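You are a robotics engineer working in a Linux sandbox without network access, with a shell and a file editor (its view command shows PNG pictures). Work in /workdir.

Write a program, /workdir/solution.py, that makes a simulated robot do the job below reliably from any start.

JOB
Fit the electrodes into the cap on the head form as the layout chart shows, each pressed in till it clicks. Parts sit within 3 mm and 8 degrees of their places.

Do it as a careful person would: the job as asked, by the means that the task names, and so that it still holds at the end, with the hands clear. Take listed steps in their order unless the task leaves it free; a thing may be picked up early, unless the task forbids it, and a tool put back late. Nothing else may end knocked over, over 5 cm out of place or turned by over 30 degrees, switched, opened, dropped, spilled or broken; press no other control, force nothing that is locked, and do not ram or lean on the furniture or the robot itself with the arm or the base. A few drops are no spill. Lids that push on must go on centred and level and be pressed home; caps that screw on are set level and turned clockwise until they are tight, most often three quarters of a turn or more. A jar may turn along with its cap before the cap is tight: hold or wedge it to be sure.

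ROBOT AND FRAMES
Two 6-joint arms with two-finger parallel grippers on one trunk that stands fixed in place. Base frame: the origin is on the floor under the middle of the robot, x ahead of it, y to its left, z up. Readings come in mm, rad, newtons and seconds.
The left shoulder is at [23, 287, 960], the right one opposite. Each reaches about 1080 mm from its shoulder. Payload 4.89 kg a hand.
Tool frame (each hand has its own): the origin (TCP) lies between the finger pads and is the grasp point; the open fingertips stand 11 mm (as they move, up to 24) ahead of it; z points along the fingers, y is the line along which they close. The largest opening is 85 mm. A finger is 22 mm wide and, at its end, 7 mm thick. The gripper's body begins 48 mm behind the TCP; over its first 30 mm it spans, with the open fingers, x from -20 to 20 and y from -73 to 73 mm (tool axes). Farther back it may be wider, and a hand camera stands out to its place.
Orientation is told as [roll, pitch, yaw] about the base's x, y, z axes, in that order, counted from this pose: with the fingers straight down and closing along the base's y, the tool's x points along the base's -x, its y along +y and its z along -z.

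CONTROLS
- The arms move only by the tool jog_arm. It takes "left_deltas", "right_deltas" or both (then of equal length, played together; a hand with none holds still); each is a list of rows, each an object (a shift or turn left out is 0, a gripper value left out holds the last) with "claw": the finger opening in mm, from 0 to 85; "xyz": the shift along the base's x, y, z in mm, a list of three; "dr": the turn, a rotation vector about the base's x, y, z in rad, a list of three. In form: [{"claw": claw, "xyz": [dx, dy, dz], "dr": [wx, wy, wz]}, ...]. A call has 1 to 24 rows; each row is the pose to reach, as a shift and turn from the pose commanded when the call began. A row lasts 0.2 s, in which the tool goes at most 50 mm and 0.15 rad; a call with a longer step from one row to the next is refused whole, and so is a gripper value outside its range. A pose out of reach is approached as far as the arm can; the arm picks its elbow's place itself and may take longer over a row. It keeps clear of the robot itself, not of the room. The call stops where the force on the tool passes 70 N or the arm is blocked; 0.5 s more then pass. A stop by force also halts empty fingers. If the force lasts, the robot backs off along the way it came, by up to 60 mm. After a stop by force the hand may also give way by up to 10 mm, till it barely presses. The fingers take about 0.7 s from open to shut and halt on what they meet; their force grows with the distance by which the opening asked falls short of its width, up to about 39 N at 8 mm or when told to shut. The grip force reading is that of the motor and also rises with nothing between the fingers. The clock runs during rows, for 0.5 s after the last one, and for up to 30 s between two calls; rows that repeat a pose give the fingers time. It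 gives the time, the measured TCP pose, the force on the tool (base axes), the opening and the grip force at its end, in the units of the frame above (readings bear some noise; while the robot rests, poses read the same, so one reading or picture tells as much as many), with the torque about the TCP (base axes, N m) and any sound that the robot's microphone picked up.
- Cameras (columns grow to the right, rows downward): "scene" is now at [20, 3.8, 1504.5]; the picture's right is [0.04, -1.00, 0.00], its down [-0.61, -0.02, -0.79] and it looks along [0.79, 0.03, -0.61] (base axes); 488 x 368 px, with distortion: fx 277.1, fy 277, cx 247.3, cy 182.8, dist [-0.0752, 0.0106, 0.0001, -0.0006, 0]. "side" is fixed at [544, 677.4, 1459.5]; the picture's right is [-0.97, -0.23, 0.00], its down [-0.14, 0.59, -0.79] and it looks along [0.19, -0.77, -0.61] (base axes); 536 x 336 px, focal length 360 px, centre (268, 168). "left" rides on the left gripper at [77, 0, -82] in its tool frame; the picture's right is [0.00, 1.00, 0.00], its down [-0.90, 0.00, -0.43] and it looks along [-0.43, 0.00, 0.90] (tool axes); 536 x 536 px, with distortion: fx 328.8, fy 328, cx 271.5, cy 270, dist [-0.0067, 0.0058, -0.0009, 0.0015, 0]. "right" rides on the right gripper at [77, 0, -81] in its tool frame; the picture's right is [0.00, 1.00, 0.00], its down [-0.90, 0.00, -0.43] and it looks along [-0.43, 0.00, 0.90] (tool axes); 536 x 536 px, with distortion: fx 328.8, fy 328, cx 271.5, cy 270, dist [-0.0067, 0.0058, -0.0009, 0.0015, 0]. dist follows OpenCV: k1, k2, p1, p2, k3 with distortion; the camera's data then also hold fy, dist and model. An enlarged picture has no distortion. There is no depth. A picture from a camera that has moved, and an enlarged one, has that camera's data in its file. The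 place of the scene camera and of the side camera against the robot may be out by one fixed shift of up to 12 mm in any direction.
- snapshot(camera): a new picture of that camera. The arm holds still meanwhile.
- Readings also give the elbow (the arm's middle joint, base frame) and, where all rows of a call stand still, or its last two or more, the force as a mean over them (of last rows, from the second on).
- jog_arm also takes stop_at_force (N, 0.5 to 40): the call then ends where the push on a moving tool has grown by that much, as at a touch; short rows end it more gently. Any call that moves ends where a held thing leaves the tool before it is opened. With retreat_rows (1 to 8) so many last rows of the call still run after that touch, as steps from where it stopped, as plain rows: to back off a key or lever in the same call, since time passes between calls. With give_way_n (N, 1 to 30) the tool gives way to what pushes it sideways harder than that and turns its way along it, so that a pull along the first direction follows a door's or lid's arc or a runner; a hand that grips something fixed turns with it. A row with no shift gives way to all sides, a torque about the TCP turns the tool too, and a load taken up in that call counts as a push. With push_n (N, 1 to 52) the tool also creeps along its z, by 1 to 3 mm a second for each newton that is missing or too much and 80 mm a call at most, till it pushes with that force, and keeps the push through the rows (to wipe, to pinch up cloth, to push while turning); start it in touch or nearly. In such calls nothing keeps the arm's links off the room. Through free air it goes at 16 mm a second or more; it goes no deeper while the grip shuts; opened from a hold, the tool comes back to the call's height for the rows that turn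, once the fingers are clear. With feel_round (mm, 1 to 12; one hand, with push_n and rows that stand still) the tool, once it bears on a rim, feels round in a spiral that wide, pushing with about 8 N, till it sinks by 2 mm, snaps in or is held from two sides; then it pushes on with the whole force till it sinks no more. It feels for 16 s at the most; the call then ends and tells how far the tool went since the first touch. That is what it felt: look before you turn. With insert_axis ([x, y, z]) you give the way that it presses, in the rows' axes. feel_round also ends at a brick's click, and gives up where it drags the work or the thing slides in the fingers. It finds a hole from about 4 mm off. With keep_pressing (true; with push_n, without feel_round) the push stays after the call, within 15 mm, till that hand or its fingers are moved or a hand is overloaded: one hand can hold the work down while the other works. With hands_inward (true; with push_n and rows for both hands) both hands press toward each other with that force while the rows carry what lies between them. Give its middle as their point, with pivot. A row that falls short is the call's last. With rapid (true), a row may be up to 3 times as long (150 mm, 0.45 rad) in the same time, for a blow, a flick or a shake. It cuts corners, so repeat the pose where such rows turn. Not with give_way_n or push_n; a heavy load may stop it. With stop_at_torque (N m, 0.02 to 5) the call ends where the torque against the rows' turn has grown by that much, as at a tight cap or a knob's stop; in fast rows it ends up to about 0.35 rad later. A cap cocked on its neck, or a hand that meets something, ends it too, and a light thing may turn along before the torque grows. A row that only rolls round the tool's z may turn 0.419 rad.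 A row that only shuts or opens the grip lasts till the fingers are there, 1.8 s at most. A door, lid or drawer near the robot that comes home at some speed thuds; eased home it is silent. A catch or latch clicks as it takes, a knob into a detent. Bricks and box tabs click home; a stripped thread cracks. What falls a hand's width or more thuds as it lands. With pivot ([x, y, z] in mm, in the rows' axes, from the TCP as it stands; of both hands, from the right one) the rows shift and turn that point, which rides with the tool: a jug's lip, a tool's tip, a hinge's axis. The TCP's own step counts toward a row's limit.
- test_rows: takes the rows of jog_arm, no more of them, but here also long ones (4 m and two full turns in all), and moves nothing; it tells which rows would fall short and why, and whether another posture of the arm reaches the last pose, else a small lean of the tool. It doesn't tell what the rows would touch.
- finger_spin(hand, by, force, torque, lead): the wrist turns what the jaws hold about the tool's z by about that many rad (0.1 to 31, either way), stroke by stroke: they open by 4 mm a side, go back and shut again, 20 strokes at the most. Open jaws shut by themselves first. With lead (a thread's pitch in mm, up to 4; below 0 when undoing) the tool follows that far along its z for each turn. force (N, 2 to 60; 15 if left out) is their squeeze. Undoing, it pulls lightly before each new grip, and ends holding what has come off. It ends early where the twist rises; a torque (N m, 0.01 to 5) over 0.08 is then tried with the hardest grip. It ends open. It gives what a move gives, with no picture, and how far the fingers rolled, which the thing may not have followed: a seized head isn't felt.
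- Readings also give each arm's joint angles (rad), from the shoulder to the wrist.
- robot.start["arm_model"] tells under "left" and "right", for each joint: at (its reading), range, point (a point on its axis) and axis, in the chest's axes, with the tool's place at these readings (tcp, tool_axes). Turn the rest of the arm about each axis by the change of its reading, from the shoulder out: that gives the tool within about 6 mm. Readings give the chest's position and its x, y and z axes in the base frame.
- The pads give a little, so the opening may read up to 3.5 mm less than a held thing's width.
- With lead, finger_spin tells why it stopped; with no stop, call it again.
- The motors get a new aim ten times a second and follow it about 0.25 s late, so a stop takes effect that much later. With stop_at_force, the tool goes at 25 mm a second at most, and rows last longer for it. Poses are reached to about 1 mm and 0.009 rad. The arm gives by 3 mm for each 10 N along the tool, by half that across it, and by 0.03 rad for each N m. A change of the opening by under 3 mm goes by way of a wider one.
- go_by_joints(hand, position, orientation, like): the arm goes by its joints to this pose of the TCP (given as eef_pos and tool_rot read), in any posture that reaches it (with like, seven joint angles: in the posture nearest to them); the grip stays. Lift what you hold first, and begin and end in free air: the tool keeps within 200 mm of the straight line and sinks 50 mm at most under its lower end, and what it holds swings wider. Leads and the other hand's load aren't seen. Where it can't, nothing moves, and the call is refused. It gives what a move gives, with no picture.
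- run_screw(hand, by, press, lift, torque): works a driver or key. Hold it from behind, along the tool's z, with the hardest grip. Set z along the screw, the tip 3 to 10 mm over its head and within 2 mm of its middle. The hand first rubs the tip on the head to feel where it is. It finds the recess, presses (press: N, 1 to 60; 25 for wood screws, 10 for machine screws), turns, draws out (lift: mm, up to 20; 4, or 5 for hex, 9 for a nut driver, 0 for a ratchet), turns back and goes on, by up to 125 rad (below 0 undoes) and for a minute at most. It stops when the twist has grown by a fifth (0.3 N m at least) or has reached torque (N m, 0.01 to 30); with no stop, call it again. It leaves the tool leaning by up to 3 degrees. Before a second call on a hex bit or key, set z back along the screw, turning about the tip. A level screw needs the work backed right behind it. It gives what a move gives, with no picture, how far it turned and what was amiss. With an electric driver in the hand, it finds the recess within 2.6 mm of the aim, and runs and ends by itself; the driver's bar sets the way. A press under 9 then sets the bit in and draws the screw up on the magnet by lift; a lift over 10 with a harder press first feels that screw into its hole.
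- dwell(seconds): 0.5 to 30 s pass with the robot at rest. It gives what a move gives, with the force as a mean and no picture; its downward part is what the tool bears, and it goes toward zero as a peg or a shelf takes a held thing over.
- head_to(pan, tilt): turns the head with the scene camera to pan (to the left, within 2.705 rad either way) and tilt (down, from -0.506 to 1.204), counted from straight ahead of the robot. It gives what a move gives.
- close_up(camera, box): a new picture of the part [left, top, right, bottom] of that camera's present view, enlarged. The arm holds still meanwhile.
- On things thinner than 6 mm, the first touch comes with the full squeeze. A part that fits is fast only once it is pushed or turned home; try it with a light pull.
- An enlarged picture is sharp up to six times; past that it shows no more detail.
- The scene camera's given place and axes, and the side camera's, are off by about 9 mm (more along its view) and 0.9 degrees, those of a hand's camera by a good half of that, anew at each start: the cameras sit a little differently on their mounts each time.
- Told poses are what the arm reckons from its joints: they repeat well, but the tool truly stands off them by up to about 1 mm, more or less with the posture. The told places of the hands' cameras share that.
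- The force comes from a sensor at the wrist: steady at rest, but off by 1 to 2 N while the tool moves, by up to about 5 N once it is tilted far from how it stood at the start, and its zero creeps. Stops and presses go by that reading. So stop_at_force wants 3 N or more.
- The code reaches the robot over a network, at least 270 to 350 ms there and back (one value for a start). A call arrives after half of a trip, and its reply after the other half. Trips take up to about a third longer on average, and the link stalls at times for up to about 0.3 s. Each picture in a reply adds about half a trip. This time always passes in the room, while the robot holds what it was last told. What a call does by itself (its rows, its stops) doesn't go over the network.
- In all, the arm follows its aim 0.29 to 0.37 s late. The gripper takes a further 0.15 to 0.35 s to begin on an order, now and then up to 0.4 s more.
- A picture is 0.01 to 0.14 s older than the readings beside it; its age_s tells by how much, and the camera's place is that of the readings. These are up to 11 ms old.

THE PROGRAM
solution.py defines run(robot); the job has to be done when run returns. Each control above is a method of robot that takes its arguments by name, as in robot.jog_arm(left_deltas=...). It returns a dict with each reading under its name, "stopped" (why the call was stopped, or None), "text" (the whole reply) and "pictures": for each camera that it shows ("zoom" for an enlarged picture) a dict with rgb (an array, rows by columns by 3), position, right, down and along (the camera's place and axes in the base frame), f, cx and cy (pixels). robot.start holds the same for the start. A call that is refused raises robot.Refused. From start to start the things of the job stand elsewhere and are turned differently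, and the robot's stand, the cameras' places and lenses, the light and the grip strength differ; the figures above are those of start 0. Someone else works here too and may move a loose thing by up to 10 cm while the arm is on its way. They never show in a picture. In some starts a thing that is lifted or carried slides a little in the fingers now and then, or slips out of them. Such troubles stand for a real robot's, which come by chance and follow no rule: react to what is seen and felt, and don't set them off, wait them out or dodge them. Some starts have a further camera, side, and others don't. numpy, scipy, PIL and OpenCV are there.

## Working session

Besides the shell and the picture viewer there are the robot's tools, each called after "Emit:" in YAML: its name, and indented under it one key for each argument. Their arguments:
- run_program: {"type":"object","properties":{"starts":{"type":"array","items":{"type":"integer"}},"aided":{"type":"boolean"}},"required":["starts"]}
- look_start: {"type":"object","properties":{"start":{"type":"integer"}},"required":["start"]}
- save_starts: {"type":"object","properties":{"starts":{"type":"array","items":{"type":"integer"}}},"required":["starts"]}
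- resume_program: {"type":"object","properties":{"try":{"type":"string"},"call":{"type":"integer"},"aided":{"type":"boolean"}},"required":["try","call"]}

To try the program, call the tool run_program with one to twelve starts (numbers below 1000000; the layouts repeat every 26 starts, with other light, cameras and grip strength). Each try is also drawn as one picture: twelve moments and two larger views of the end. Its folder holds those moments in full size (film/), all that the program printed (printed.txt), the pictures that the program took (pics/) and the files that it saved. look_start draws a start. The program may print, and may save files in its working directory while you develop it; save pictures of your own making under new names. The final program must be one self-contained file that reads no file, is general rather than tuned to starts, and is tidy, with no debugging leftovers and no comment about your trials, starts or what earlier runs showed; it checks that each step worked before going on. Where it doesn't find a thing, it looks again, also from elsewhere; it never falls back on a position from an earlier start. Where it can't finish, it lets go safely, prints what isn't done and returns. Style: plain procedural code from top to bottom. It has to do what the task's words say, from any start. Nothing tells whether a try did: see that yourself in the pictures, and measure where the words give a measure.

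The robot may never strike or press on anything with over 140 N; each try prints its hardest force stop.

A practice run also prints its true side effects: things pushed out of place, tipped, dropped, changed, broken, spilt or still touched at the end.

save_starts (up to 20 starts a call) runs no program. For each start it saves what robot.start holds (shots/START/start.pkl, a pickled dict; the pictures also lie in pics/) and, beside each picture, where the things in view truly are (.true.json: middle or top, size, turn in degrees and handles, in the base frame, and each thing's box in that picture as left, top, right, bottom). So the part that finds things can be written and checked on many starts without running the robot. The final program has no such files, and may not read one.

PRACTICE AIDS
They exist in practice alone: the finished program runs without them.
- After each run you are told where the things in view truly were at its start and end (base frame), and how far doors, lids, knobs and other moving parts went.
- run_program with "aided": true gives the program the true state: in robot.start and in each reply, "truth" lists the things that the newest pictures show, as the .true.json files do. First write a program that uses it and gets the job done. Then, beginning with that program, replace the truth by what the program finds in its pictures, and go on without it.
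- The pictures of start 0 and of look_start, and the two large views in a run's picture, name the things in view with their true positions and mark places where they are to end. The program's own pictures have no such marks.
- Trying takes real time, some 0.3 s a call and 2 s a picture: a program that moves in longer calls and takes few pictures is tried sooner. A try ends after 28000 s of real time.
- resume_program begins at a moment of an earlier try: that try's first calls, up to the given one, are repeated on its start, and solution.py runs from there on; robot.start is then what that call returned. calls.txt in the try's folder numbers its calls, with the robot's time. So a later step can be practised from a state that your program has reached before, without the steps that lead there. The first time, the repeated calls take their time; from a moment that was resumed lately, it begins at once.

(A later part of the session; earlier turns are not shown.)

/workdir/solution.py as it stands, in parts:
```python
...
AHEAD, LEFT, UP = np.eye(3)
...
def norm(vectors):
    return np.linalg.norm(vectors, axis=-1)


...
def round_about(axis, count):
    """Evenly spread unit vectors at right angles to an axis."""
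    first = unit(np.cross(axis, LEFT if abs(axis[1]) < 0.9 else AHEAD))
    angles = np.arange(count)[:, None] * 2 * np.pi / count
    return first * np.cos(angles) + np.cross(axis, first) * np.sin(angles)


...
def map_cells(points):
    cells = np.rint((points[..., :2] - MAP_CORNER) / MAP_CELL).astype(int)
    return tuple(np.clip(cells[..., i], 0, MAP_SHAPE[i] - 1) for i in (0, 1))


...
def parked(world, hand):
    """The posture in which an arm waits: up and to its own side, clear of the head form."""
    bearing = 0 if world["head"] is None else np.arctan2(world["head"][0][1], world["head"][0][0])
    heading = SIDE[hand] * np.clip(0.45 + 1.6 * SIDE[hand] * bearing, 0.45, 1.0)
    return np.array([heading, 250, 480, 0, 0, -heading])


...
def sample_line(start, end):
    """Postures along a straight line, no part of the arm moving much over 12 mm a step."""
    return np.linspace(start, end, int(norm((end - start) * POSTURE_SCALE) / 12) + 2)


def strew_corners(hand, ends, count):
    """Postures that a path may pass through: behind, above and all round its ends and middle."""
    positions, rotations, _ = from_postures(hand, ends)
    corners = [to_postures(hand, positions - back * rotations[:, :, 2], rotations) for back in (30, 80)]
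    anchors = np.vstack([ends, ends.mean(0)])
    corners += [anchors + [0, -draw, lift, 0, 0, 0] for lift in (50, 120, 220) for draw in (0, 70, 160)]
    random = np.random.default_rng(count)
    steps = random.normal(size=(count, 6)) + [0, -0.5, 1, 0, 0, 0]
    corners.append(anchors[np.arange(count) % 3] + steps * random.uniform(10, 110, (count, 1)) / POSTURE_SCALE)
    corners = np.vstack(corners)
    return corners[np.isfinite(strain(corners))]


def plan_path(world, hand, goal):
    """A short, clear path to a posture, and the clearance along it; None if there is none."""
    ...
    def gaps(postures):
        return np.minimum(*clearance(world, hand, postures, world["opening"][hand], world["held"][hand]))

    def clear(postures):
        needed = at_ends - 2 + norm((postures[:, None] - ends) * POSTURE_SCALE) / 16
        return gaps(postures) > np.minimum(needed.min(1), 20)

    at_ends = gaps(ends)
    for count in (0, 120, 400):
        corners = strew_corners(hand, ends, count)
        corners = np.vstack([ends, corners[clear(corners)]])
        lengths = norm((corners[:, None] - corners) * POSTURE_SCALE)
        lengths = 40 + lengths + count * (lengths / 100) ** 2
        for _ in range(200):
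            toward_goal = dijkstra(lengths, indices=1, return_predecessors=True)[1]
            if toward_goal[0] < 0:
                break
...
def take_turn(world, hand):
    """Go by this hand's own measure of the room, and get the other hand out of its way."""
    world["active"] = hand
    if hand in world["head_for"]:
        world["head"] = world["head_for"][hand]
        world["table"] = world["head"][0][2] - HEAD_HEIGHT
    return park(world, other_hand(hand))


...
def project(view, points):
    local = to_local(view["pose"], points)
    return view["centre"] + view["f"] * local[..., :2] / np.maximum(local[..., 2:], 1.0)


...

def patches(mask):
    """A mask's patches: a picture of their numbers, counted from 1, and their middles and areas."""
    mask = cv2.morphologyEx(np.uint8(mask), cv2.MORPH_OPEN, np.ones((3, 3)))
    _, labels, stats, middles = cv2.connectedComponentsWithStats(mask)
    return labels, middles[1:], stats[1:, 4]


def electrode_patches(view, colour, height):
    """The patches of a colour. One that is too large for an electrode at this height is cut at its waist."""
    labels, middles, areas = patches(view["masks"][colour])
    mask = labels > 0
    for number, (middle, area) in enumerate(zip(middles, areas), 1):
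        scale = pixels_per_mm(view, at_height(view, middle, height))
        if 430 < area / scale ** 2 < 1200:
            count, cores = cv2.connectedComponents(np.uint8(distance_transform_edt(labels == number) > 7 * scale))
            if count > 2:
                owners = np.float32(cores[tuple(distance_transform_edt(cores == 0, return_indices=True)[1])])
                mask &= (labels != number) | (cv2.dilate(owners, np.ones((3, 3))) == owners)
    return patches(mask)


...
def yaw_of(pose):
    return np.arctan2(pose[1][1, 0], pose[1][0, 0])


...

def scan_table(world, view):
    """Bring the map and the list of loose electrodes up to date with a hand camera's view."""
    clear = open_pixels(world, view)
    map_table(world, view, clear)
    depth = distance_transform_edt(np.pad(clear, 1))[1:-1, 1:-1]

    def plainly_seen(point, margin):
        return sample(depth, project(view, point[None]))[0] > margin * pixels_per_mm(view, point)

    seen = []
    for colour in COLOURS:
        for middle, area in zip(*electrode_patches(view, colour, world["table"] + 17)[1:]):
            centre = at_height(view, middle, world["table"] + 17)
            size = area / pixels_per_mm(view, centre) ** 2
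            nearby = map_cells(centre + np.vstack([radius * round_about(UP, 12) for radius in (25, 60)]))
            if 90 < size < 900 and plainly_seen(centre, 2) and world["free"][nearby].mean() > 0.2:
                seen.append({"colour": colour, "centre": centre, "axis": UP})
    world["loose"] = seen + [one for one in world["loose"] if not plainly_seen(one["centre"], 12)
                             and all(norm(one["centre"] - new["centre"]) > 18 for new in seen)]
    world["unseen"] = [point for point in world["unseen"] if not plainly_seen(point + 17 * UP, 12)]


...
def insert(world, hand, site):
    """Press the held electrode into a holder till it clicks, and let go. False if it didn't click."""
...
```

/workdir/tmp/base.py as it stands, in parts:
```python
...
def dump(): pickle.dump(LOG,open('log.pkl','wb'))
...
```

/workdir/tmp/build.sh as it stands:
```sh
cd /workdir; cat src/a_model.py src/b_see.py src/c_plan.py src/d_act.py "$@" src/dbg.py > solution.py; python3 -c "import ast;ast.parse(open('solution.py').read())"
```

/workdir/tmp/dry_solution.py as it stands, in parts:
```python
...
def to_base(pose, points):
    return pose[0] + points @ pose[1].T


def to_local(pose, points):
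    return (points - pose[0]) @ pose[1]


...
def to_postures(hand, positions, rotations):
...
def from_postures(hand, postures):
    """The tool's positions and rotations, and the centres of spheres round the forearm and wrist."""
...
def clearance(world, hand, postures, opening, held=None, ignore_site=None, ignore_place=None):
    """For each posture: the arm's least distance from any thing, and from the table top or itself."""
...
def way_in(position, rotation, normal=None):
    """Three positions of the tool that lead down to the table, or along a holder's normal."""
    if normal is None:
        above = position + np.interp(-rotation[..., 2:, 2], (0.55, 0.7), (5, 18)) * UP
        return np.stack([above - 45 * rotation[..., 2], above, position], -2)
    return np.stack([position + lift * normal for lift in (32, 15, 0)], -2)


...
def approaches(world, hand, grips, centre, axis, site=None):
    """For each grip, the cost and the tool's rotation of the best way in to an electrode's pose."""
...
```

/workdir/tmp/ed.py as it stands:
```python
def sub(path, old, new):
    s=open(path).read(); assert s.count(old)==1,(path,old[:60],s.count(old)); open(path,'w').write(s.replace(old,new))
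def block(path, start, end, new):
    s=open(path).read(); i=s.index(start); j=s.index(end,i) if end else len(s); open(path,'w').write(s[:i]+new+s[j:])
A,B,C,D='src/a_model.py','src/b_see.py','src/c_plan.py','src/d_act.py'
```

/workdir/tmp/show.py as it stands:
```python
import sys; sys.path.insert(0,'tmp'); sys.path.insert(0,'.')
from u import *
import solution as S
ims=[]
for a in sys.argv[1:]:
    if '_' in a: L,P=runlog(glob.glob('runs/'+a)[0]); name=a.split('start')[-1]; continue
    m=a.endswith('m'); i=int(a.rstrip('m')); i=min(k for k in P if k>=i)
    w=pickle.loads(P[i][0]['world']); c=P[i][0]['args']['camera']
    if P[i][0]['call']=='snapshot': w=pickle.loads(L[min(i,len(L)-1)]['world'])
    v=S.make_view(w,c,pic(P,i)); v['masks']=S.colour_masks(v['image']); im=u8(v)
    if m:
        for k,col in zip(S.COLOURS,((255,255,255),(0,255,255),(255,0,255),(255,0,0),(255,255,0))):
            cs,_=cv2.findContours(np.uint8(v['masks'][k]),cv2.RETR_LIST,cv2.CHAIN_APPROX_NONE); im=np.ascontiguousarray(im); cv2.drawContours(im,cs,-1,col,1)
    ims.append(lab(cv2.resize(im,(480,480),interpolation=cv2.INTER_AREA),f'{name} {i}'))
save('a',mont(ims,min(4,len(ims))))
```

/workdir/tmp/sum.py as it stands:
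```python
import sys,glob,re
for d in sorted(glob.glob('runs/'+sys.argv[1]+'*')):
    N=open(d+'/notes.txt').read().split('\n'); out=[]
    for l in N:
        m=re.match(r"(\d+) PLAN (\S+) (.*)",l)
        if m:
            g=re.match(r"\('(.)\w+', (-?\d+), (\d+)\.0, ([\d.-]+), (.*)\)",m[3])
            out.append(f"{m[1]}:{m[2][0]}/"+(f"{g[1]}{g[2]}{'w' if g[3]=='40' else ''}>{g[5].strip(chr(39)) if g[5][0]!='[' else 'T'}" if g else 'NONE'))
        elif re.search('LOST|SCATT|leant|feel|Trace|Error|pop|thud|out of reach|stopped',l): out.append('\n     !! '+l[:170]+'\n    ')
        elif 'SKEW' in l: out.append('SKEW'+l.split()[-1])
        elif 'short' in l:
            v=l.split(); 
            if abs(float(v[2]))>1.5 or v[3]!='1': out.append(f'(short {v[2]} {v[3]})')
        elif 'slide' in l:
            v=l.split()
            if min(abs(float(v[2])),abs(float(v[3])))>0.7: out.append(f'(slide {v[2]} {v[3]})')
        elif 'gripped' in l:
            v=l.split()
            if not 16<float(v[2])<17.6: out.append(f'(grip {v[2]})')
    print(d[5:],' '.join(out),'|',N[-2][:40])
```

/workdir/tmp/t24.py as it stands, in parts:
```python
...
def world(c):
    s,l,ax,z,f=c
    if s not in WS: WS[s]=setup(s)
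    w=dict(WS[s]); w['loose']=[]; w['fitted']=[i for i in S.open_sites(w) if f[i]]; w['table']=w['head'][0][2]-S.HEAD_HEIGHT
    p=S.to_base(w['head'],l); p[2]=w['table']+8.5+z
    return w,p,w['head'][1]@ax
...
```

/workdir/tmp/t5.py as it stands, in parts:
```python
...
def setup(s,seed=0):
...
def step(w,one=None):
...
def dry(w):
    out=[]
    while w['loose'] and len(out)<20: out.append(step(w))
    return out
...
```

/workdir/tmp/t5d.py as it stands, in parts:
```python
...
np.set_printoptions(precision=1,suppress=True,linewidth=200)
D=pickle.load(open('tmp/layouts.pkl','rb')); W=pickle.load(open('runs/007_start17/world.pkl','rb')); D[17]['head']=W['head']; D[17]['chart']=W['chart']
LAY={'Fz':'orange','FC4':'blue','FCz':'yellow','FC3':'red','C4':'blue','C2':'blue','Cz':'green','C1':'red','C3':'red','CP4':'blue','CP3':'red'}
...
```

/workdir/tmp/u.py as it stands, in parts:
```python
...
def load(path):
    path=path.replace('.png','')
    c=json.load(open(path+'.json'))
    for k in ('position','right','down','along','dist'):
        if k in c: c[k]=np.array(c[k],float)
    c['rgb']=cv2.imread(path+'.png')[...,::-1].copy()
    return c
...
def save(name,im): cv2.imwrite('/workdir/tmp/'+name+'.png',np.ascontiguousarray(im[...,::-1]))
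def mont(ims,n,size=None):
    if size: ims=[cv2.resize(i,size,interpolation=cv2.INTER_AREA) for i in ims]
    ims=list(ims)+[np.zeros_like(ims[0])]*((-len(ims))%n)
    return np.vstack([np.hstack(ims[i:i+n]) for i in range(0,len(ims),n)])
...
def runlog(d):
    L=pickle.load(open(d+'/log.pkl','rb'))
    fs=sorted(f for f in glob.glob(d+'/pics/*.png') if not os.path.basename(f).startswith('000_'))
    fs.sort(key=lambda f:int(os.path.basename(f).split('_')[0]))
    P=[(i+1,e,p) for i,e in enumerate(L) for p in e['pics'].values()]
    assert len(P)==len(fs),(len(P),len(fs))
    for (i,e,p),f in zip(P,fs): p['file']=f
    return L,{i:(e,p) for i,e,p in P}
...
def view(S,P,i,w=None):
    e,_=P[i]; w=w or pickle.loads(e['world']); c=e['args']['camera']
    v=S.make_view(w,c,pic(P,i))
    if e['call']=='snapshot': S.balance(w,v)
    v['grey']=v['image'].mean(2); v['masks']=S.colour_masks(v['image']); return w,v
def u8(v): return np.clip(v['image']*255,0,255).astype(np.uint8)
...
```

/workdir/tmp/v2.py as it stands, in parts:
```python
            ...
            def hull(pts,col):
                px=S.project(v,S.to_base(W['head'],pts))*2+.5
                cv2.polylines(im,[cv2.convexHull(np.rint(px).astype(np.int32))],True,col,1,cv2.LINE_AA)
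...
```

```bash
cd /workdir; cat tmp/dry_c.txt; python tmp/sum.py 018; grep -n "LOST\|TIPPED\|thud\|stopped" runs/018_start1/notes.txt | cut -c1-160
```

```text
0 l-15>CP4 r-15>CP3 l60>T l0>C4 l-15>C2 r-15>Cz r-15>C1 l-45>C3 l-30>FC4 l-30>FC3 r-15>FCz r0>Fz | 180s cpu60
1 r-30>CP3 l0>CP4 l-45>C3 l0>C2 l-15>Cz l-30>C1 l-30>C4 l-30>FC3 l30>FC4 l-15>FCz l15>Fz | 145s cpu57
2 l0>CP4 r0>CP3 r-30>C4 r-15>C2 r0>Cz r0>C1 r-15>C3 l-15>FC4 l-30>FC3 l0>FCz l0>Fz | 151s cpu66
3 l-15>CP4 r0>CP3 l0>C4 l-15>C2 l-30>Cz r0>C1 r-15>C3 r-30>FC4 l-30>FC3 l15>FCz l0>Fz | 164s cpu71
4 l-30>CP4 l0>C4 l-15>C2 l-30>FC4 l-30>Cz l-15>CP3 l0>C1 l0>FCz l-30>C3 l0>Fz l45>FC3 | 136s cpu74
5 l-15>CP4 r-15>CP3 l0>C4 l-30>C2 l-15>Cz l-30>C1 l-45>C3 l-30>FC4 r-30>FC3 r-30>FCz r0>Fz | 172s cpu55
6 r0>T r-30>CP4 r0>CP3 r0>C4 r-15>C2 r-15>Cz r-15>C1 r-30>C3 r15>FC4 l45>T r0>FC3 r0>FCz l-30>Fz | 185s cpu62
7 l-45>CP4 l-30>C4 l-30>C2 l0>FC4 l-30>Cz r0>CP3 r15>C1 l0>FCz l-30>C3 l0>Fz l15>FC3 | 152s cpu64
8 l-15>CP3 l0>CP4 l0>C3 l-30>C1 l-30>Cz l0>C2 l15>C4 l-30>FC3 l15>FC4 l-30>FCz l-15>Fz | 126s cpu65
9 l0>CP4 r0>CP3 l0>C4 l-15>C2 l-15>Cz r0>C1 r-45>C3 r-15>FC4 l-30>FC3 r0>FCz r0>Fz | 169s cpu55
10 l-45>CP4 l-30>C4 l-30>C2 l-15>FC4 l-15>Cz r15>CP3 l-15>C1 l-15>FCz l-30>C3 r-120>T l60>T(pre-6) l0>Fz l-30>FC3 | 210s cpu70
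11 r0>CP3 r-45>CP4 r0>C3 r-15>C2 r0>Cz r-30>C1 r-30>C4 r-30>FC3 r-30>FC4 l0>FCz l0>Fz | 150s cpu67
12 l-45>CP4 l-15>C4 l-15>C2 l-15>FC4 l0>Cz r0>CP3 r15>C1 l0>FCz l60>T l0>C3 r-15>Fz r0>FC3 | 172s cpu75
13 l0>CP4 l-30>C4 l-30>C2 l15>FC4 l15>Cz l0>CP3 l-90>T l60>T l0>C1 l0>FCz l15>C3 later r-15>FC3 r0w>T r60>T(pre-7)!bring r0>Fz | 183s cpu109
14 r0>CP3 l0>CP4 r0>C3 r-15>C2 r0>Cz r0>C1 l0>C4 r-15>FC3 l0>FC4 l-15>FCz l-15>Fz | 146s cpu76
15 l63>CP4 l-45>C4 r-30>C2 l-45>FC4 l-45>Cz r0>CP3 r0>C1 r-30>FCz r-15>C3 r0>Fz r45>FC3 | 190s cpu52
16 r-15>CP3 l-15>CP4 r-15>C3 l0>C2 r-15>Cz r-30>C1 r-30>C4 r-45>FC3 r55>FC4 l-15>FCz l0>Fz | 168s cpu56
17 l55>CP3 l-45>C3 l0>T l-15>C1 later l-15>Cz l0>CP4 l15>C2 l0>FCz l-30>C4 l0>Fz l-30>FC4 later NOPLAN[  88. -212.] | 157s cpu56
18 l-45>CP4 l-30>C4 r-30>C2 r-45>FC4 r0>Cz r-15>CP3 r-30>C1 l0>FCz l-15>C3 l0>Fz l-30>FC3 | 157s cpu57
19 l0>CP4 r0>CP3 l0>C4 l0>C2 r0>Cz r-15>C1 r-15>C3 l15>FC4 l-45>FC3 r0>FCz r-30>Fz | 156s cpu60
20 l-15>CP4 r0>CP3 r-15>C4 r0>C2 r15>Cz r-15>C1 r-30>C3 l-30>FC4 l0>FCz r-30>FC3 r30>Fz | 157s cpu60
21 l-30>CP4 r-15>CP3 r-15>C4 l-30>C2 r0>Cz r15>C1 r55>C3 r-15>FC4 r-15>FCz l55>FC3 r60>T[6] r0>Fz | 206s cpu52
22 l0>CP4 r0>CP3 l0>C4 l-30>C2 r-15>Cz r0>C1 r0>C3 r-15>FC4 r-30>FC3 r-15>FCz r0>Fz | 145s cpu64
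23 l-15>CP4 r0>CP3 l0>C4 l0>C2 l-15>Cz r0>C1 r-15>C3 r-30>FC4 l-30>FC3 r0>FCz l-30>Fz | 167s cpu70
24 r-15>CP3 l-15>CP4 r0>C3 r-30>C2 r-15>Cz r-15>C1 l-15>C4 r-30>FC3 l-30>FC4 r-15>FCz r0>Fz | 180s cpu64
25 l-15>CP4 r0>CP3 l0>C4 l-15>C2 l-30>Cz r0>C1 r15>C3 r15>FC4 r-30>FC3 r0>FCz r0>Fz | 158s cpu66
018_start0 
     !! 187 SCATTERED
     191:r/r-15>CP3 217:b/l-120>T 231:b/l60>T 254:b/l-15>CP4 282:r/l60>T 305:r/r0>C3 SKEW3.6 
     !! 325    >> jog_arm stopped in row 3 (right hand): it sank and bears again, or is held from two sides; the commanded pose is now the measured one snap []
     
     !! 325 feel , tilt: [0.037, 0.66]
     
     !! stopped in row 3 (right hand): it sank and bears again, or is held from two sides; the commanded pose is now the measured one
     331:r/r-15>C1 SKEW2.55 357:g/r-90>T 382:g/r60>T 406:g/r-15>Cz 427:b/r-30>C2 SKEW3.78 
     !! 448    >> jog_arm stopped in row 3 (right hand): it sank and bears again, or is held from two sides; the commanded pose is now the measured one snap []
     
     !! 448 feel , tilt: [0.037, 0.66]
     
     !! stopped in row 3 (right hand): it sank and bears again, or is held from two sides; the commanded pose is now the measured one
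     455:b/r-45>C4 SKEW2.04 482:r/l60>T 508:r/r0>FC3 SKEW2.31 535:y/l60>T 559:y/l0>FCz 584:o/NONE 588:N/NONE 609:N/NONE 621:N/NONE 648:N/NONE 675:N/NONE 751:o/r28w>T 774:o/l-120>T 802:o/r60>T 826:o/r0>Fz 849:N/NONE 925:N/NONE 950:N/NONE 1025:b/l-120>T 1046:b/l60>T 1070:b/l0>FC4 SKEW3.82 | 1096 real 2750.91 cpu 241.56
018_start1 
     !! 76    >> jog_arm None thud, thud []
     
     !! 209 SCATTERED
     247:b/l0>CP4 274:r/r-30>CP3 SKEW3.59 336:b/r60>T 361:b/l0>C4 SKEW3.91 390:r/l60>T 418:r/r0>C3 SKEW2.03 443:b/r-120>T 451:b/l-15>C2 477:r/r60>T 502:g/l60>T 526:r/r0>C1 (slide -1.12 -1.08) SKEW3.37 550:g/r0>Cz SKEW3.13 578:y/l-90>T 599:y/l60>T 623:y/l0>FCz 648:o/r60>T 670:o/r0>Fz 695:b/r-120>T 717:b/l60>T 740:b/l0>FC4 | 831 real 1994.55 cpu 163.65
018_start3 
     !! 203 SCATTERED
     210:r/r60>T 231:r/r0>CP3 (slide 1.12 1.21) SKEW2.85 255:b/l0>CP4 (slide 0.99 0.91) 280:r/r60>T 303:r/r0>C3 329:r/r60>T 352:r/r0>C1 (slide 1.08 0.92) 375:g/NONE 378:b/l0>C2 (slide 1.09 1.06) 403:b/l-120>T 425:b/l60>T 449:b/l0>C4 471:r/l-30>FC3 497:b/r60>T 522:b/r0>FC4 547:y/l-90>T 573:y/l60>T 594:y/l0>FCz SKEW3.32 620:o/l-120>T 641:o/l60>T 667:o/l0>Fz (slide 0.99 2.03) 692:g/l-15w>T (grip 24.1) 712:g/r60>T 734:g/r0>Cz SKEW2.38 | 758 real 1881.35 cpu 183.87
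018_start6 
     !! 206 SCATTERED
     209:b/r-30>CP4 232:r/r-15>CP3 257:b/l60>T 281:b/l0>C4 302:b/l-30>C2 326:g/r-15>Cz SKEW3.85 353:r/NONE 358:r/NONE 363:b/NONE 369:y/l-90>T (grip 0.) 387:o/NONE 392:r/r0w>T 416:r/l-120>T 441:r/l60>T 470:r/r0>C1 496:r/NONE 528:y/r-90>T 549:y/r60>T 574:y/r0>FCz 598:r/r-28w>T 652:r/l60>T 678:r/r0>C3 SKEW2.79 
     !! 697    >> jog_arm stopped in row 3 (right hand): it sank and bears again, or is held from two sides; the commanded pose is now the measured one snap []
     
     !! 697 feel , tilt: [-0.276, 0.761]
     
     !! stopped in row 3 (right hand): it sank and bears again, or is held from two sides; the commanded pose is now the measured one
     704:b/r0w>T (grip 29.2) 741:b/l60>T 766:b/l0>FC4 SKEW2.61 794:o/r-28w>T 803:r/r-120>T 813:o/r-28w>T 823:r/r-120>T 842:r/r60>T 864:r/r0>FC3 889:o/r-28w>T (grip 28.5) 912:o/r60>T 936:o/r0>Fz | 958 real 2291.87 cpu 216.37
25:74 TIPPED red [ 88.1 ,-96.85]
26:76    >> jog_arm None thud, thud []
30:93 TIPPED orange [ 53.28,-96.18]
34:110 TIPPED red [-66.62,-74.22]
38:129 TIPPED yellow [126.71,145.97]
42:145 TIPPED green [-136.63, -96.39]
46:165 TIPPED blue [ 100.93,-174.36]
50:186 TIPPED blue [  23.73,-151.65]
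54:205 TIPPED red [ -85.32,-175.41]
```

```bash
cd /workdir && grep -v "press\|slide\|gripped\|calib\|short" runs/018_start0/notes.txt | awk '$1>578 && $1<1030' | awk '/search/{n++; last=$0; next} {if(n){print "   (" n " searches) " last; n=0} print}' | cut -c1-130; grep -v "press\|slide\|calib\|short" runs/018_start6/notes.txt | awk '$1>790 && $1<826' | cut -c1-130;  python tmp/show.py 018_start0 584 587m 608m 620m 647m 848m 924m 949m
```

```text
582 standing 0.12 [ 803.36,-167.74, 739.04] -1.
584 anyhow 0.23 [ 803.07,-167.64,  10.47] [ 0.07,-0.02, 1.  ] [-1.0, -0.47]
584 PLAN orange None
588 PLAN None None
   (6 searches) 607 search [ 29.23,-26.73] 262 bo
609 PLAN None None
   (4 searches) 619 search [ 24.08,-29.75] 278 bbo
621 PLAN None None
   (10 searches) 646 search [-49.31, 18.75] 218 bbo
648 PLAN None None
   (10 searches) 673 search [-49.31, 18.75] 224 bbo
675 PLAN None None
   (28 searches) 745 search [-599.39, 112.41] 0 boo
751 anyhow 0.25 [ 803.36,-167.8 ,   9.86] [ 0.01,-0.03, 1.  ] [-1.0, -0.25]
751 PLAN orange ('right', 28, 40.0, 2.4, [640.0, -216.0, 730.0])
754 before [-0.27,-0.73,-0.36, 0.13]
772 standing 0.18 [ 641.08,-215.44, 739.04] -1.
774 anyhow 0.18 [ 640.43,-215.38,  10.36] [ 0.07,-0.02, 1.  ] [-1.0, -0.25]
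774 PLAN orange ('left', -120, 29.0, 2.8, [640.0, -126.0, 730.0])
779 before [-1.19,-1.01, 1.11, 2.02]
800 standing 0.87 [ 640.6 ,-126.01, 738.62] 1.
802 anyhow 0.19 [ 640.42,-126.21,   8.36] [ 0.7 ,-0.71,-0.05] [0.8, 1.0]
802 PLAN orange ('right', 60, 29.0, 5.1, [639.0, 189.0, 739.0])
807 before [ 1.02, 0.28,-1.15,-0.55]
826 standing 0.08 [639.43,188.08,739.04] 1.
826 PLAN orange ('right', 0, 29.0, 0.2, 'Fz')
829 before [-0.47, 0.12, 0.35,-0.24]
841    >> jog_arm None snap []
849 PLAN None None
   (27 searches) 923 search [-601.03,-249.91] 0 bb
925 PLAN None None
   (9 searches) 948 search [47.3 ,15.71] 220 bb
950 PLAN None None
   (28 searches) 1019 search [-400.,-500.] 0 b
1025 anyhow 0.35 [636.41, 32.05,  9.72] [-0.04,-0.01, 1.  ] [-1.0, -1.0]
1025 PLAN blue ('left', -120, 29.0, 2.5, [639.0, 144.0, 729.0])
1028 before [-0.06, 0.81, 0.76, 2.83]
794 anyhow 0.12 [ 753.49,-378.43,   8.11] [-0.99,-0.12,-0.04] [0.74, 0.75]
794 PLAN orange ('right', -28, 40.0, 2.1, [635.0, 30.0, 729.0])
797 before [0.23,0.02,1.07,0.02]
803 anyhow 0.2 [ 707.86,-361.12,   8.54] [-0.57,-0.82,-0.01] [-0.74, -0.83]
803 PLAN red ('right', -120, 29.0, 3.9, [635.0, 30.0, 729.0])
807 before [ 0.33, 0.58,-0.71, 1.51]
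813 anyhow 0.12 [ 753.45,-378.51,   8.93] [-0.99,-0.13, 0.02] [0.87, 0.8]
813 PLAN orange ('right', -28, 40.0, 1.6, [635.0, 30.0, 729.0])
817 before [-0.44, 0.16, 0.13,-0.35]
823 anyhow 0.19 [ 707.57,-361.35,   8.57] [-0.57,-0.82, 0.  ] [-0.63, -0.74]
823 PLAN red ('right', -120, 29.0, 4.0, [635.0, 30.0, 729.0])
```

View /workdir/tmp/a.png

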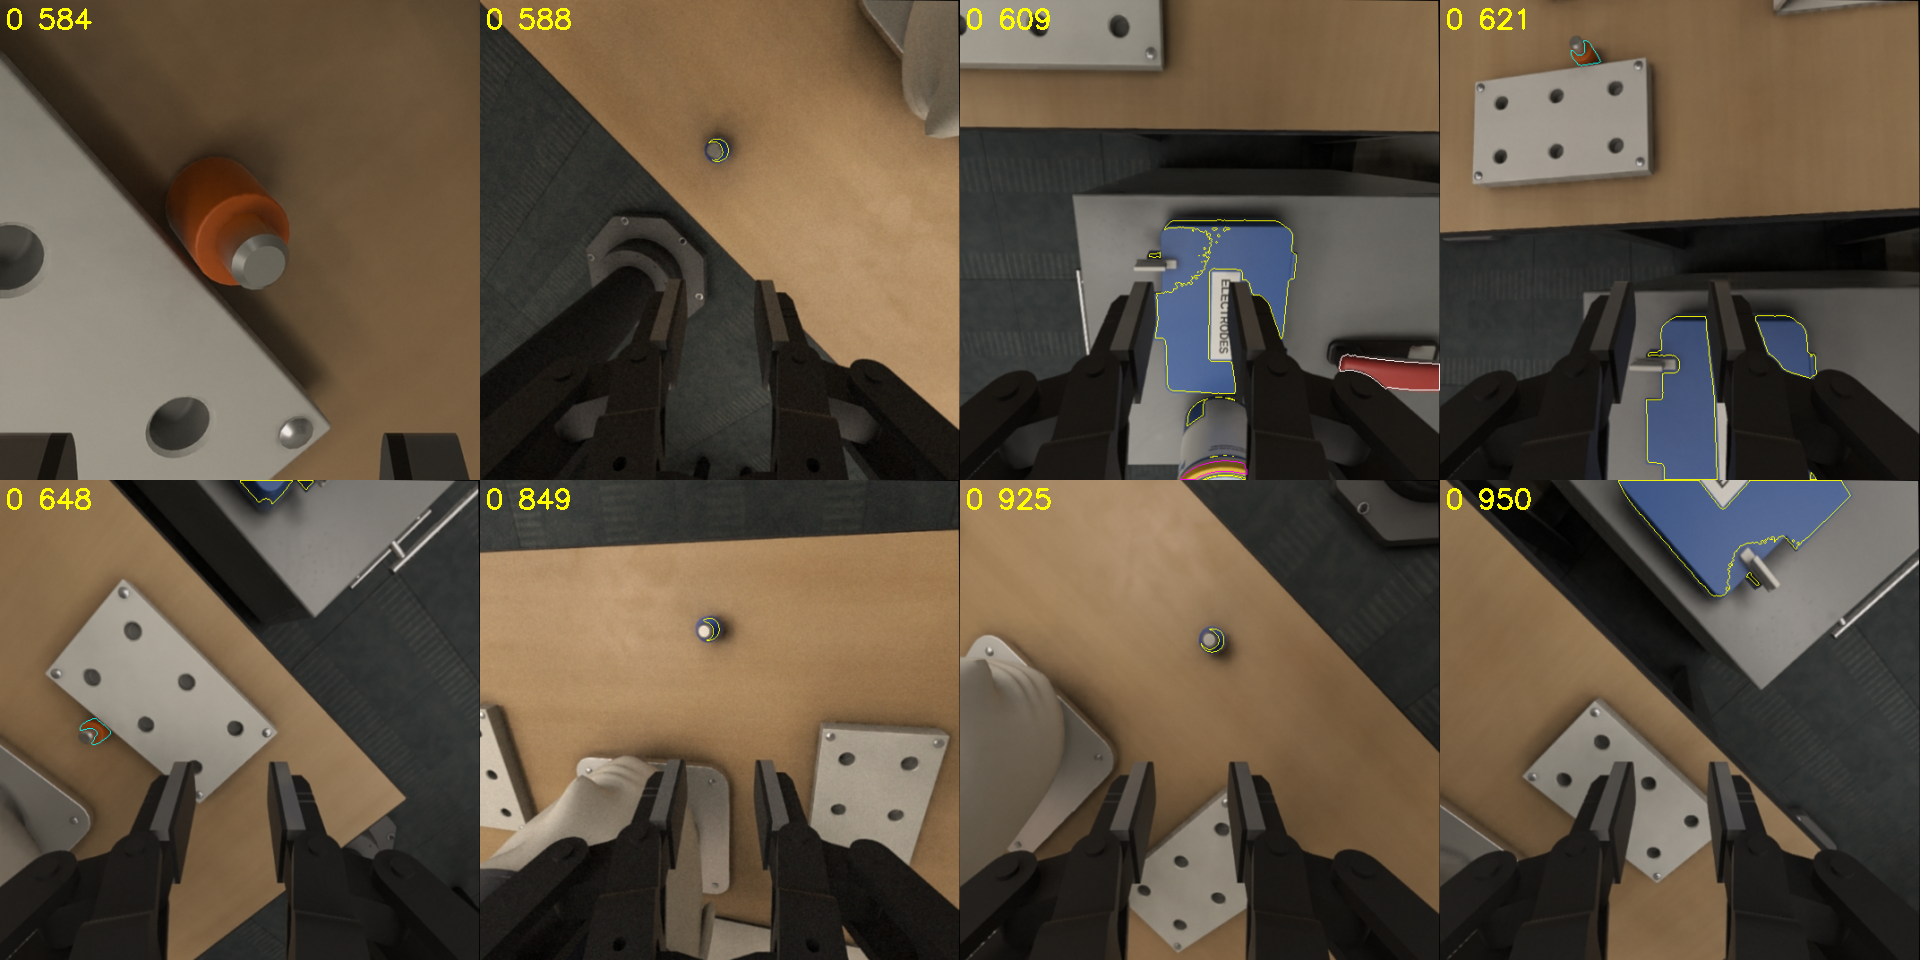

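```bash
cd /workdir && python - <<'E'
import sys; sys.path.insert(0,'tmp')
from ed import *
block(B,'def patches(mask):','def electrode_patches','''def patches(mask):
    """A mask's patches: a picture of their numbers, counted from 1, and their hulls' middles and areas."""
    count, labels = cv2.connectedComponents(cv2.morphologyEx(np.uint8(mask), cv2.MORPH_OPEN, np.ones((3, 3))))
    hulls = [cv2.moments(cv2.convexHull(cv2.findNonZero(np.uint8(labels == number)))) for number in range(1, count)]
    moments = np.reshape([(hull["m10"], hull["m01"], max(hull["m00"], 1)) for hull in hulls], (-1, 3))
    return labels, moments[:, :2] / moments[:, 2:], moments[:, 2]


''')
sub(B,'''def scan_table(world, view):''','''def over_table(world, point):
    """Whether the table has been seen on two opposite sides of a point."""
    nearby = point + np.multiply.outer((0, 16, 30, 60), round_about(UP, 12))
    sides = world["free"][map_cells(nearby)].any(0)
    return (sides[:6] & sides[6:]).any()


def scan_table(world, view):''')
sub(B,'''            nearby = map_cells(centre + np.vstack([radius * round_about(UP, 12) for radius in (25, 60)]))
            if 90 < size < 900 and plainly_seen(centre, 2) and world["free"][nearby].mean() > 0.2:
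''','''            if 85 < size < 900 and plainly_seen(centre, 2) and over_table(world, centre):
''')
E
sh tmp/build.sh; cat > tmp/t34.py <<'E'
import sys; sys.path.insert(0,'tmp'); sys.path.insert(0,'.')
from u import *
import solution as S, dry_solution as O, time
ims=[]
for d in sys.argv[1:]:
    L,P=runlog(d); W=pickle.load(open(d+'/world.pkl','rb')); n=0; T=[0,0]
    free=np.zeros(S.MAP_SHAPE,bool)
    for i in sorted(P):
        e=P[i][0]; c=e['args']['camera']
        if e['call']!='snapshot' or c not in S.SIDE or len(pickle.loads(e['world'])['head_for'])<len(W['head_for']): continue
        w,v=view(S,P,i); res=[]
        for k,M in enumerate((O,S)):
            ww={**w,'loose':[],'free':free.copy()}; t=time.time(); M.scan_table(ww,v); T[k]+=time.time()-t; res.append(ww['loose'])
        free=ww['free']; n+=len(res[1])
        for tag,a,b in (('old',*res),('new',*res[::-1])):
            for o in a:
                if not any(S.norm(o['centre']-q['centre'])<6 for q in b):
                    px=S.project(v,o['centre']); M=np.array([[2,0,80-2*px[0]],[0,2,80-2*px[1]]]); im=cv2.warpAffine(u8(v),M,(160,160))
                    cv2.circle(im,(80,80),30,(0,255,0),1); cv2.putText(im,f"{tag} {o['colour'][0]} {d[-2:]} {i}",(2,14),0,.5,(255,255,0),1); ims.append(im)
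    print(d,n,len(ims),np.round(T))
save('a',mont(ims[:96],12))
E
python tmp/t34.py runs/018_start0 runs/014_start84 runs/014_start53 runs/014_start56 runs/014_start60 runs/018_start6
```

```text
runs/018_start0 227 14 [39. 39.]
runs/014_start84 70 16 [16. 16.]
runs/014_start53 51 16 [4. 4.]
runs/014_start56 56 16 [4. 4.]
runs/014_start60 57 17 [5. 5.]
runs/018_start6 173 20 [20. 19.]
```

View /workdir/tmp/a.png

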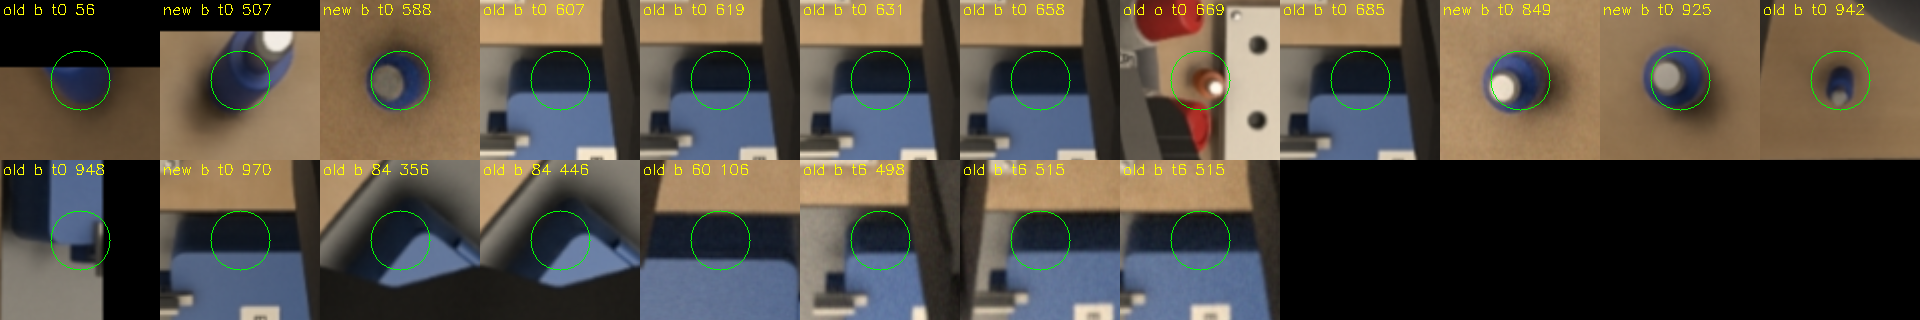

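```bash
cd /workdir && python - <<'E'
import sys; sys.path.insert(0,'tmp')
from ed import *
block(B,'def patches(mask):','def electrode_patches','''def patches(mask):
    """A mask's patches: a picture of their numbers, from 1 on, and their middles and areas with notches filled."""
    count, labels = cv2.connectedComponents(cv2.morphologyEx(np.uint8(mask), cv2.MORPH_OPEN, np.ones((3, 3))))
    middles, areas = np.zeros((count - 1, 2)), np.zeros(count - 1)
    for index in range(count - 1):
        pixels = cv2.findNonZero(np.uint8(labels == index + 1))
        hull = cv2.moments(cv2.convexHull(pixels))
        middles[index] = np.array([hull["m10"], hull["m01"]]) / max(hull["m00"], 1)
        areas[index] = np.clip(hull["m00"], len(pixels), 1.6 * len(pixels))
    return labels, middles, areas


''')
E
sh tmp/build.sh; sed -i "s/if e\['call'\]!='snapshot' or c not in/if (e['call']!='snapshot' and not (i<len(L) and 'stop_at_force' in L[i]['args'] and L[i]['args']['stop_at_force']==8)) or c not in/" tmp/t34.py; python tmp/t34.py runs/018_start0 runs/014_start84 runs/014_start53 runs/014_start56 runs/014_start60 runs/018_start6 runs/014_start55 runs/014_start57 runs/014_start48 runs/018_start3
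```

```text
runs/018_start0 271 12 [45. 45.]
runs/014_start84 87 17 [16. 16.]
runs/014_start53 65 17 [6. 6.]
runs/014_start56 72 17 [6. 6.]
runs/014_start60 72 18 [7. 7.]
runs/018_start6 212 21 [23. 24.]
runs/014_start55 85 23 [6. 6.]
runs/014_start57 94 27 [8. 8.]
runs/014_start48 87 28 [6. 6.]
runs/018_start3 212 29 [16. 16.]
```

View /workdir/tmp/a.png

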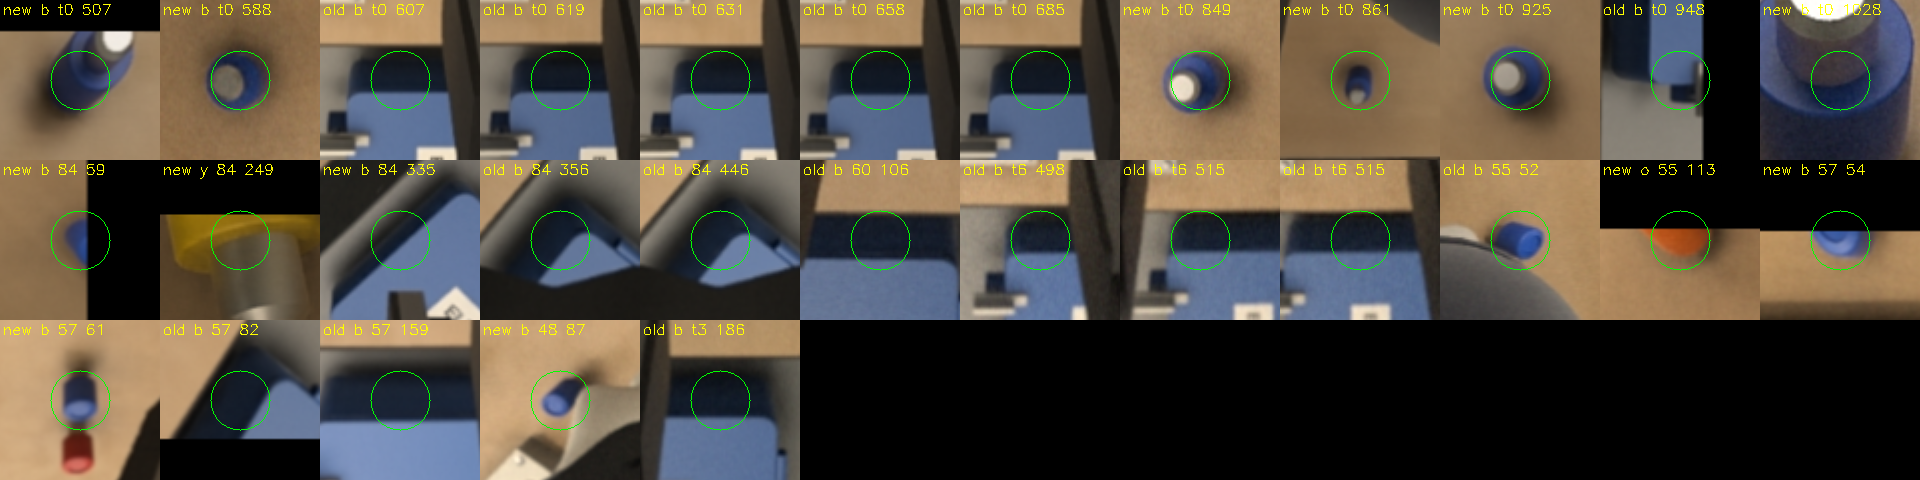

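```bash
cd /workdir && cat > tmp/t35.py <<'E'
import sys; sys.path.insert(0,'tmp'); sys.path.insert(0,'.')
from t5 import *
import copy
_pp=S.plan_path
def pp(world,hand,goal):
    r=_pp(world,hand,goal)
    if r is None:
        ends=np.array([S.to_postures(hand,*world['pose'][hand])[0],goal])
        print('FAIL',hand,ends*[57.3,1,1,57.3,57.3,57.3],S.clearance(world,hand,ends,world['opening'][hand],world['held'][hand]),S.to_local(world['head'],S.from_postures(hand,ends)[0]))
        pickle.dump(({k:v for k,v in world.items() if k not in('robot',)},hand,goal),open('tmp/fail.pkl','wb'))
    return r
S.plan_path=pp
w=setup(13)
while len(w['loose'])>1: print(step(w),end=' ',flush=True)
print(w['loose'])
for k in range(8):
    np.random.seed(k); v=copy.deepcopy({a:b for a,b in w.items() if a!='robot'}); v['robot']=w['robot']; print(k,dry(v),flush=True)
E
python tmp/t35.py
```

```text
l0>CP4 l-30>C4 l-30>C2 l15>FC4 l15>Cz l0>CP3 l-90>T l60>T l0>C1 l0>FCz l15>C3 later r-15>FC3 [{'colour': 'orange', 'centre': array([ 505. , -123. ,  728.5]), 'axis': array([ 1. , -0.2,  0. ]), 'tries': 1}]
0 ['r0w>T', 'r60>T', 'r0>Fz']
1 ['r0w>T', 'r60>T', 'r0>Fz']
2 ['r0w>T', 'r60>T', 'r0>Fz']
3 ['r0w>T', 'r60>T', 'r0>Fz']
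4 ['r0w>T', 'r-90>T', 'l60>T', 'l15>Fz']
FAIL right [[  18.4  552.7   94.5  -24.9  -19.9 -124.3]
 [  41.3  309.9  -90.4   14.7  -58.9  107. ]] (array([ 7.4, 17.7]), array([49.9, 25.5])) [[ 168.2 -154.6 -147.3]
 [  71.3 -236.  -179.5]]
5 ['r0w>T', 'r60>T!bring', 'r0>Fz']
6 ['r0w>T', 'r-90>T', 'l60>T', 'l15>Fz']
7 ['r0w>T', 'r-90>T', 'l60>T', 'l15>Fz']
```

```bash
cd /workdir && python - <<'E'
import sys; sys.path.insert(0,'tmp')
from ed import *
sub(A,'''    corners += [anchors + [0, -draw, lift, 0, 0, 0] for lift in (50, 120, 220) for draw in (0, 70, 160)]
''','''    corners += [anchors + [0, -draw, lift, 0, 0, 0] for lift in (50, 120, 220) for draw in (0, 70, 160)]
    corners += [anchors * [1, 0.8, 0, slant, slant, 1] + [0, 0, 330, 0, 0, 0] for slant in (0, 1)]
''')
sub(A,'''    for count in (0, 120, 400):''','''    for count in (0, 120, 400, 700):''')
E
sh tmp/build.sh; python - <<'E'
import sys; sys.path.insert(0,'tmp'); sys.path.insert(0,'.')
from u import *
import solution as S,time
np.set_printoptions(precision=1,suppress=True,linewidth=200)
w,h,g=pickle.load(open('tmp/fail.pkl','rb')); t=time.time(); r=S.plan_path(w,h,g); print(time.time()-t, r and (len(r[0]), r[1].min()))
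if r: print(np.c_[r[0]*[57.3,1,1,57.3,57.3,57.3],r[1]][::8])
E
```

```text
9.31910228729248 (128, np.float64(7.424112525899083))
[[  18.4  552.7   94.5  -24.9  -19.9 -124.3    7.4]
 [  18.8  508.3  104.3  -24.1  -24.4 -111.4   24.5]
 [  20.7  457.1   97.8  -18.2  -22.8  -98.4   39.5]
 [  23.   417.    85.1  -10.9  -22.6  -84.4   44.7]
 [  24.7  395.3   75.9   -9.3  -33.7  -60.8   59.1]
 [  26.4  373.6   66.7   -7.6  -44.9  -37.2   63.8]
 [  28.7  411.6   47.1   -1.4  -42.   -18.2   31.6]
 [  29.6  406.4   23.3    0.6  -39.3    0.1   26.6]
 [  31.6  383.3   37.9   10.   -34.4   12.8   23.9]
 [  30.4  355.4   34.7   11.2  -27.5   30.1   24.5]
 [  28.9  318.8   44.7   10.6  -26.6   54.7   21.6]
 [  27.5  274.3   65.9   11.3  -28.4   84.5   38.4]
 [  31.   279.3   61.6   12.1  -32.4   95.6   45.8]
 [  37.   305.3   46.4   13.2  -37.9  101.6   47.6]
 [  38.7  332.2    2.1   10.3  -48.4  109.    50.2]
 [  40.4  333.8  -45.4   13.9  -54.7  108.4   40.9]]
```

```bash
cd /workdir && python - <<'E'
import sys; sys.path.insert(0,'tmp'); sys.path.insert(0,'.')
from u import *
import solution as S,time
np.set_printoptions(precision=1,suppress=True,linewidth=200)
w,h,g=pickle.load(open('tmp/fail.pkl','rb'))
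ends=np.array([S.to_postures(h,*w['pose'][h])[0],g]); anchors=np.vstack([ends,ends.mean(0)])
print(w['head'][0],S.yaw_of(w['head']),S.parked(w,'left'))
for up in (200,330):
  for slant in (0,1):
    c=anchors*[1,.8,0,slant,slant,1]+[0,0,up,0,0,0]; print(up,slant,S.clearance(w,h,c,29,w['held'][h]))
L=S.sample_line(*ends); print(np.c_[S.clearance(w,h,L,29,w['held'][h])][::4].T)
E
```

```text
[557.3  29.9 953.4] -0.7999999999999999 [  0.5 250.  480.    0.    0.   -0.5]
200 0 (array([ 36.9, 143.2,  93.6]), array([89.4, 89.4, 78.5]))
200 1 (array([ 45.8, 214.7, 135.8]), array([89.4, 40.8, 41.6]))
330 0 (array([ 97.5, 251.6, 140.1]), array([89.4, 89.4, 78.5]))
330 1 (array([134.5, 292.2, 212.1]), array([89.4, 38.6, 44.7]))
[[  7.4  -2.6   1.    3.4 -11.6 -20.9 -20.1 -15.9  -8.    6.9  10.5  10.    8.5  10.1  13.   15.9  18.2  17.7]
 [ 49.9  42.2  35.4  29.5  24.5  20.4  17.1  14.7  13.   12.1   6.9 -10.  -19.1 -17.   -5.1  12.   22.4  25.5]]
```

```bash
cd /workdir && cat > tmp/t36.py <<'E'
import sys; sys.path.insert(0,'tmp'); sys.path.insert(0,'.')
from t5 import *
import dry_solution as O
rng=np.random.default_rng(int(sys.argv[1])); res=[]
for s in rng.choice(26,8,replace=False):
    w=setup(int(s)); w['fitted']=[i for i in w['layout'] if w['layout'][i]][:8]; w['loose']=[]
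    for hand in S.SIDE:
        E=[]
        for _ in range(60):
            l=np.r_[rng.uniform(-150,150),rng.uniform(-200,200),-S.HEAD_HEIGHT+18]
            if S.norm(l[:2]/[105,95])<1: continue
            g=(S.FITTING_GRIPS+S.RAISING_GRIPS*4)[rng.integers(26)]; p=S.to_base(w['head'],l)
            c,R=S.approaches(w,hand,[g],p,S.UP)
            if np.isfinite(c[0]): E.append((S.way_in(p-R[0]@g['centre'],R[0])[0],R[0],g))
            if len(E)==12: break
        for a,b in zip(E,E[1:]):
            w['pose'][hand]=a[:2]; w['held'][hand]=a[2]; goal=S.to_postures(hand,*b[:2])[0]; row=[]
            for M in (O,S):
                t=time.time(); r=M.plan_path(w,hand,goal); row+=[r is not None,time.time()-t]
            res.append(row)
res=np.array(res,float); print(len(res),res.mean(0)*100,res[res[:,0]==0])
E
(OMP_NUM_THREADS=1 python tmp/t36.py 1 > tmp/o1.txt &) ; OMP_NUM_THREADS=1 python tmp/t36.py 2; sleep 30; cat tmp/o1.txt
```

```text
176 [97.2 96.3 99.4 86.3] [[ 0.   3.6  0.   5.7]
 [ 0.  10.8  1.   5.6]
 [ 0.  10.7  1.  11.4]
 [ 0.   8.6  1.   1.6]
 [ 0.   7.   1.   2.2]]
176 [100.   74.1 100.   64.8] []
```

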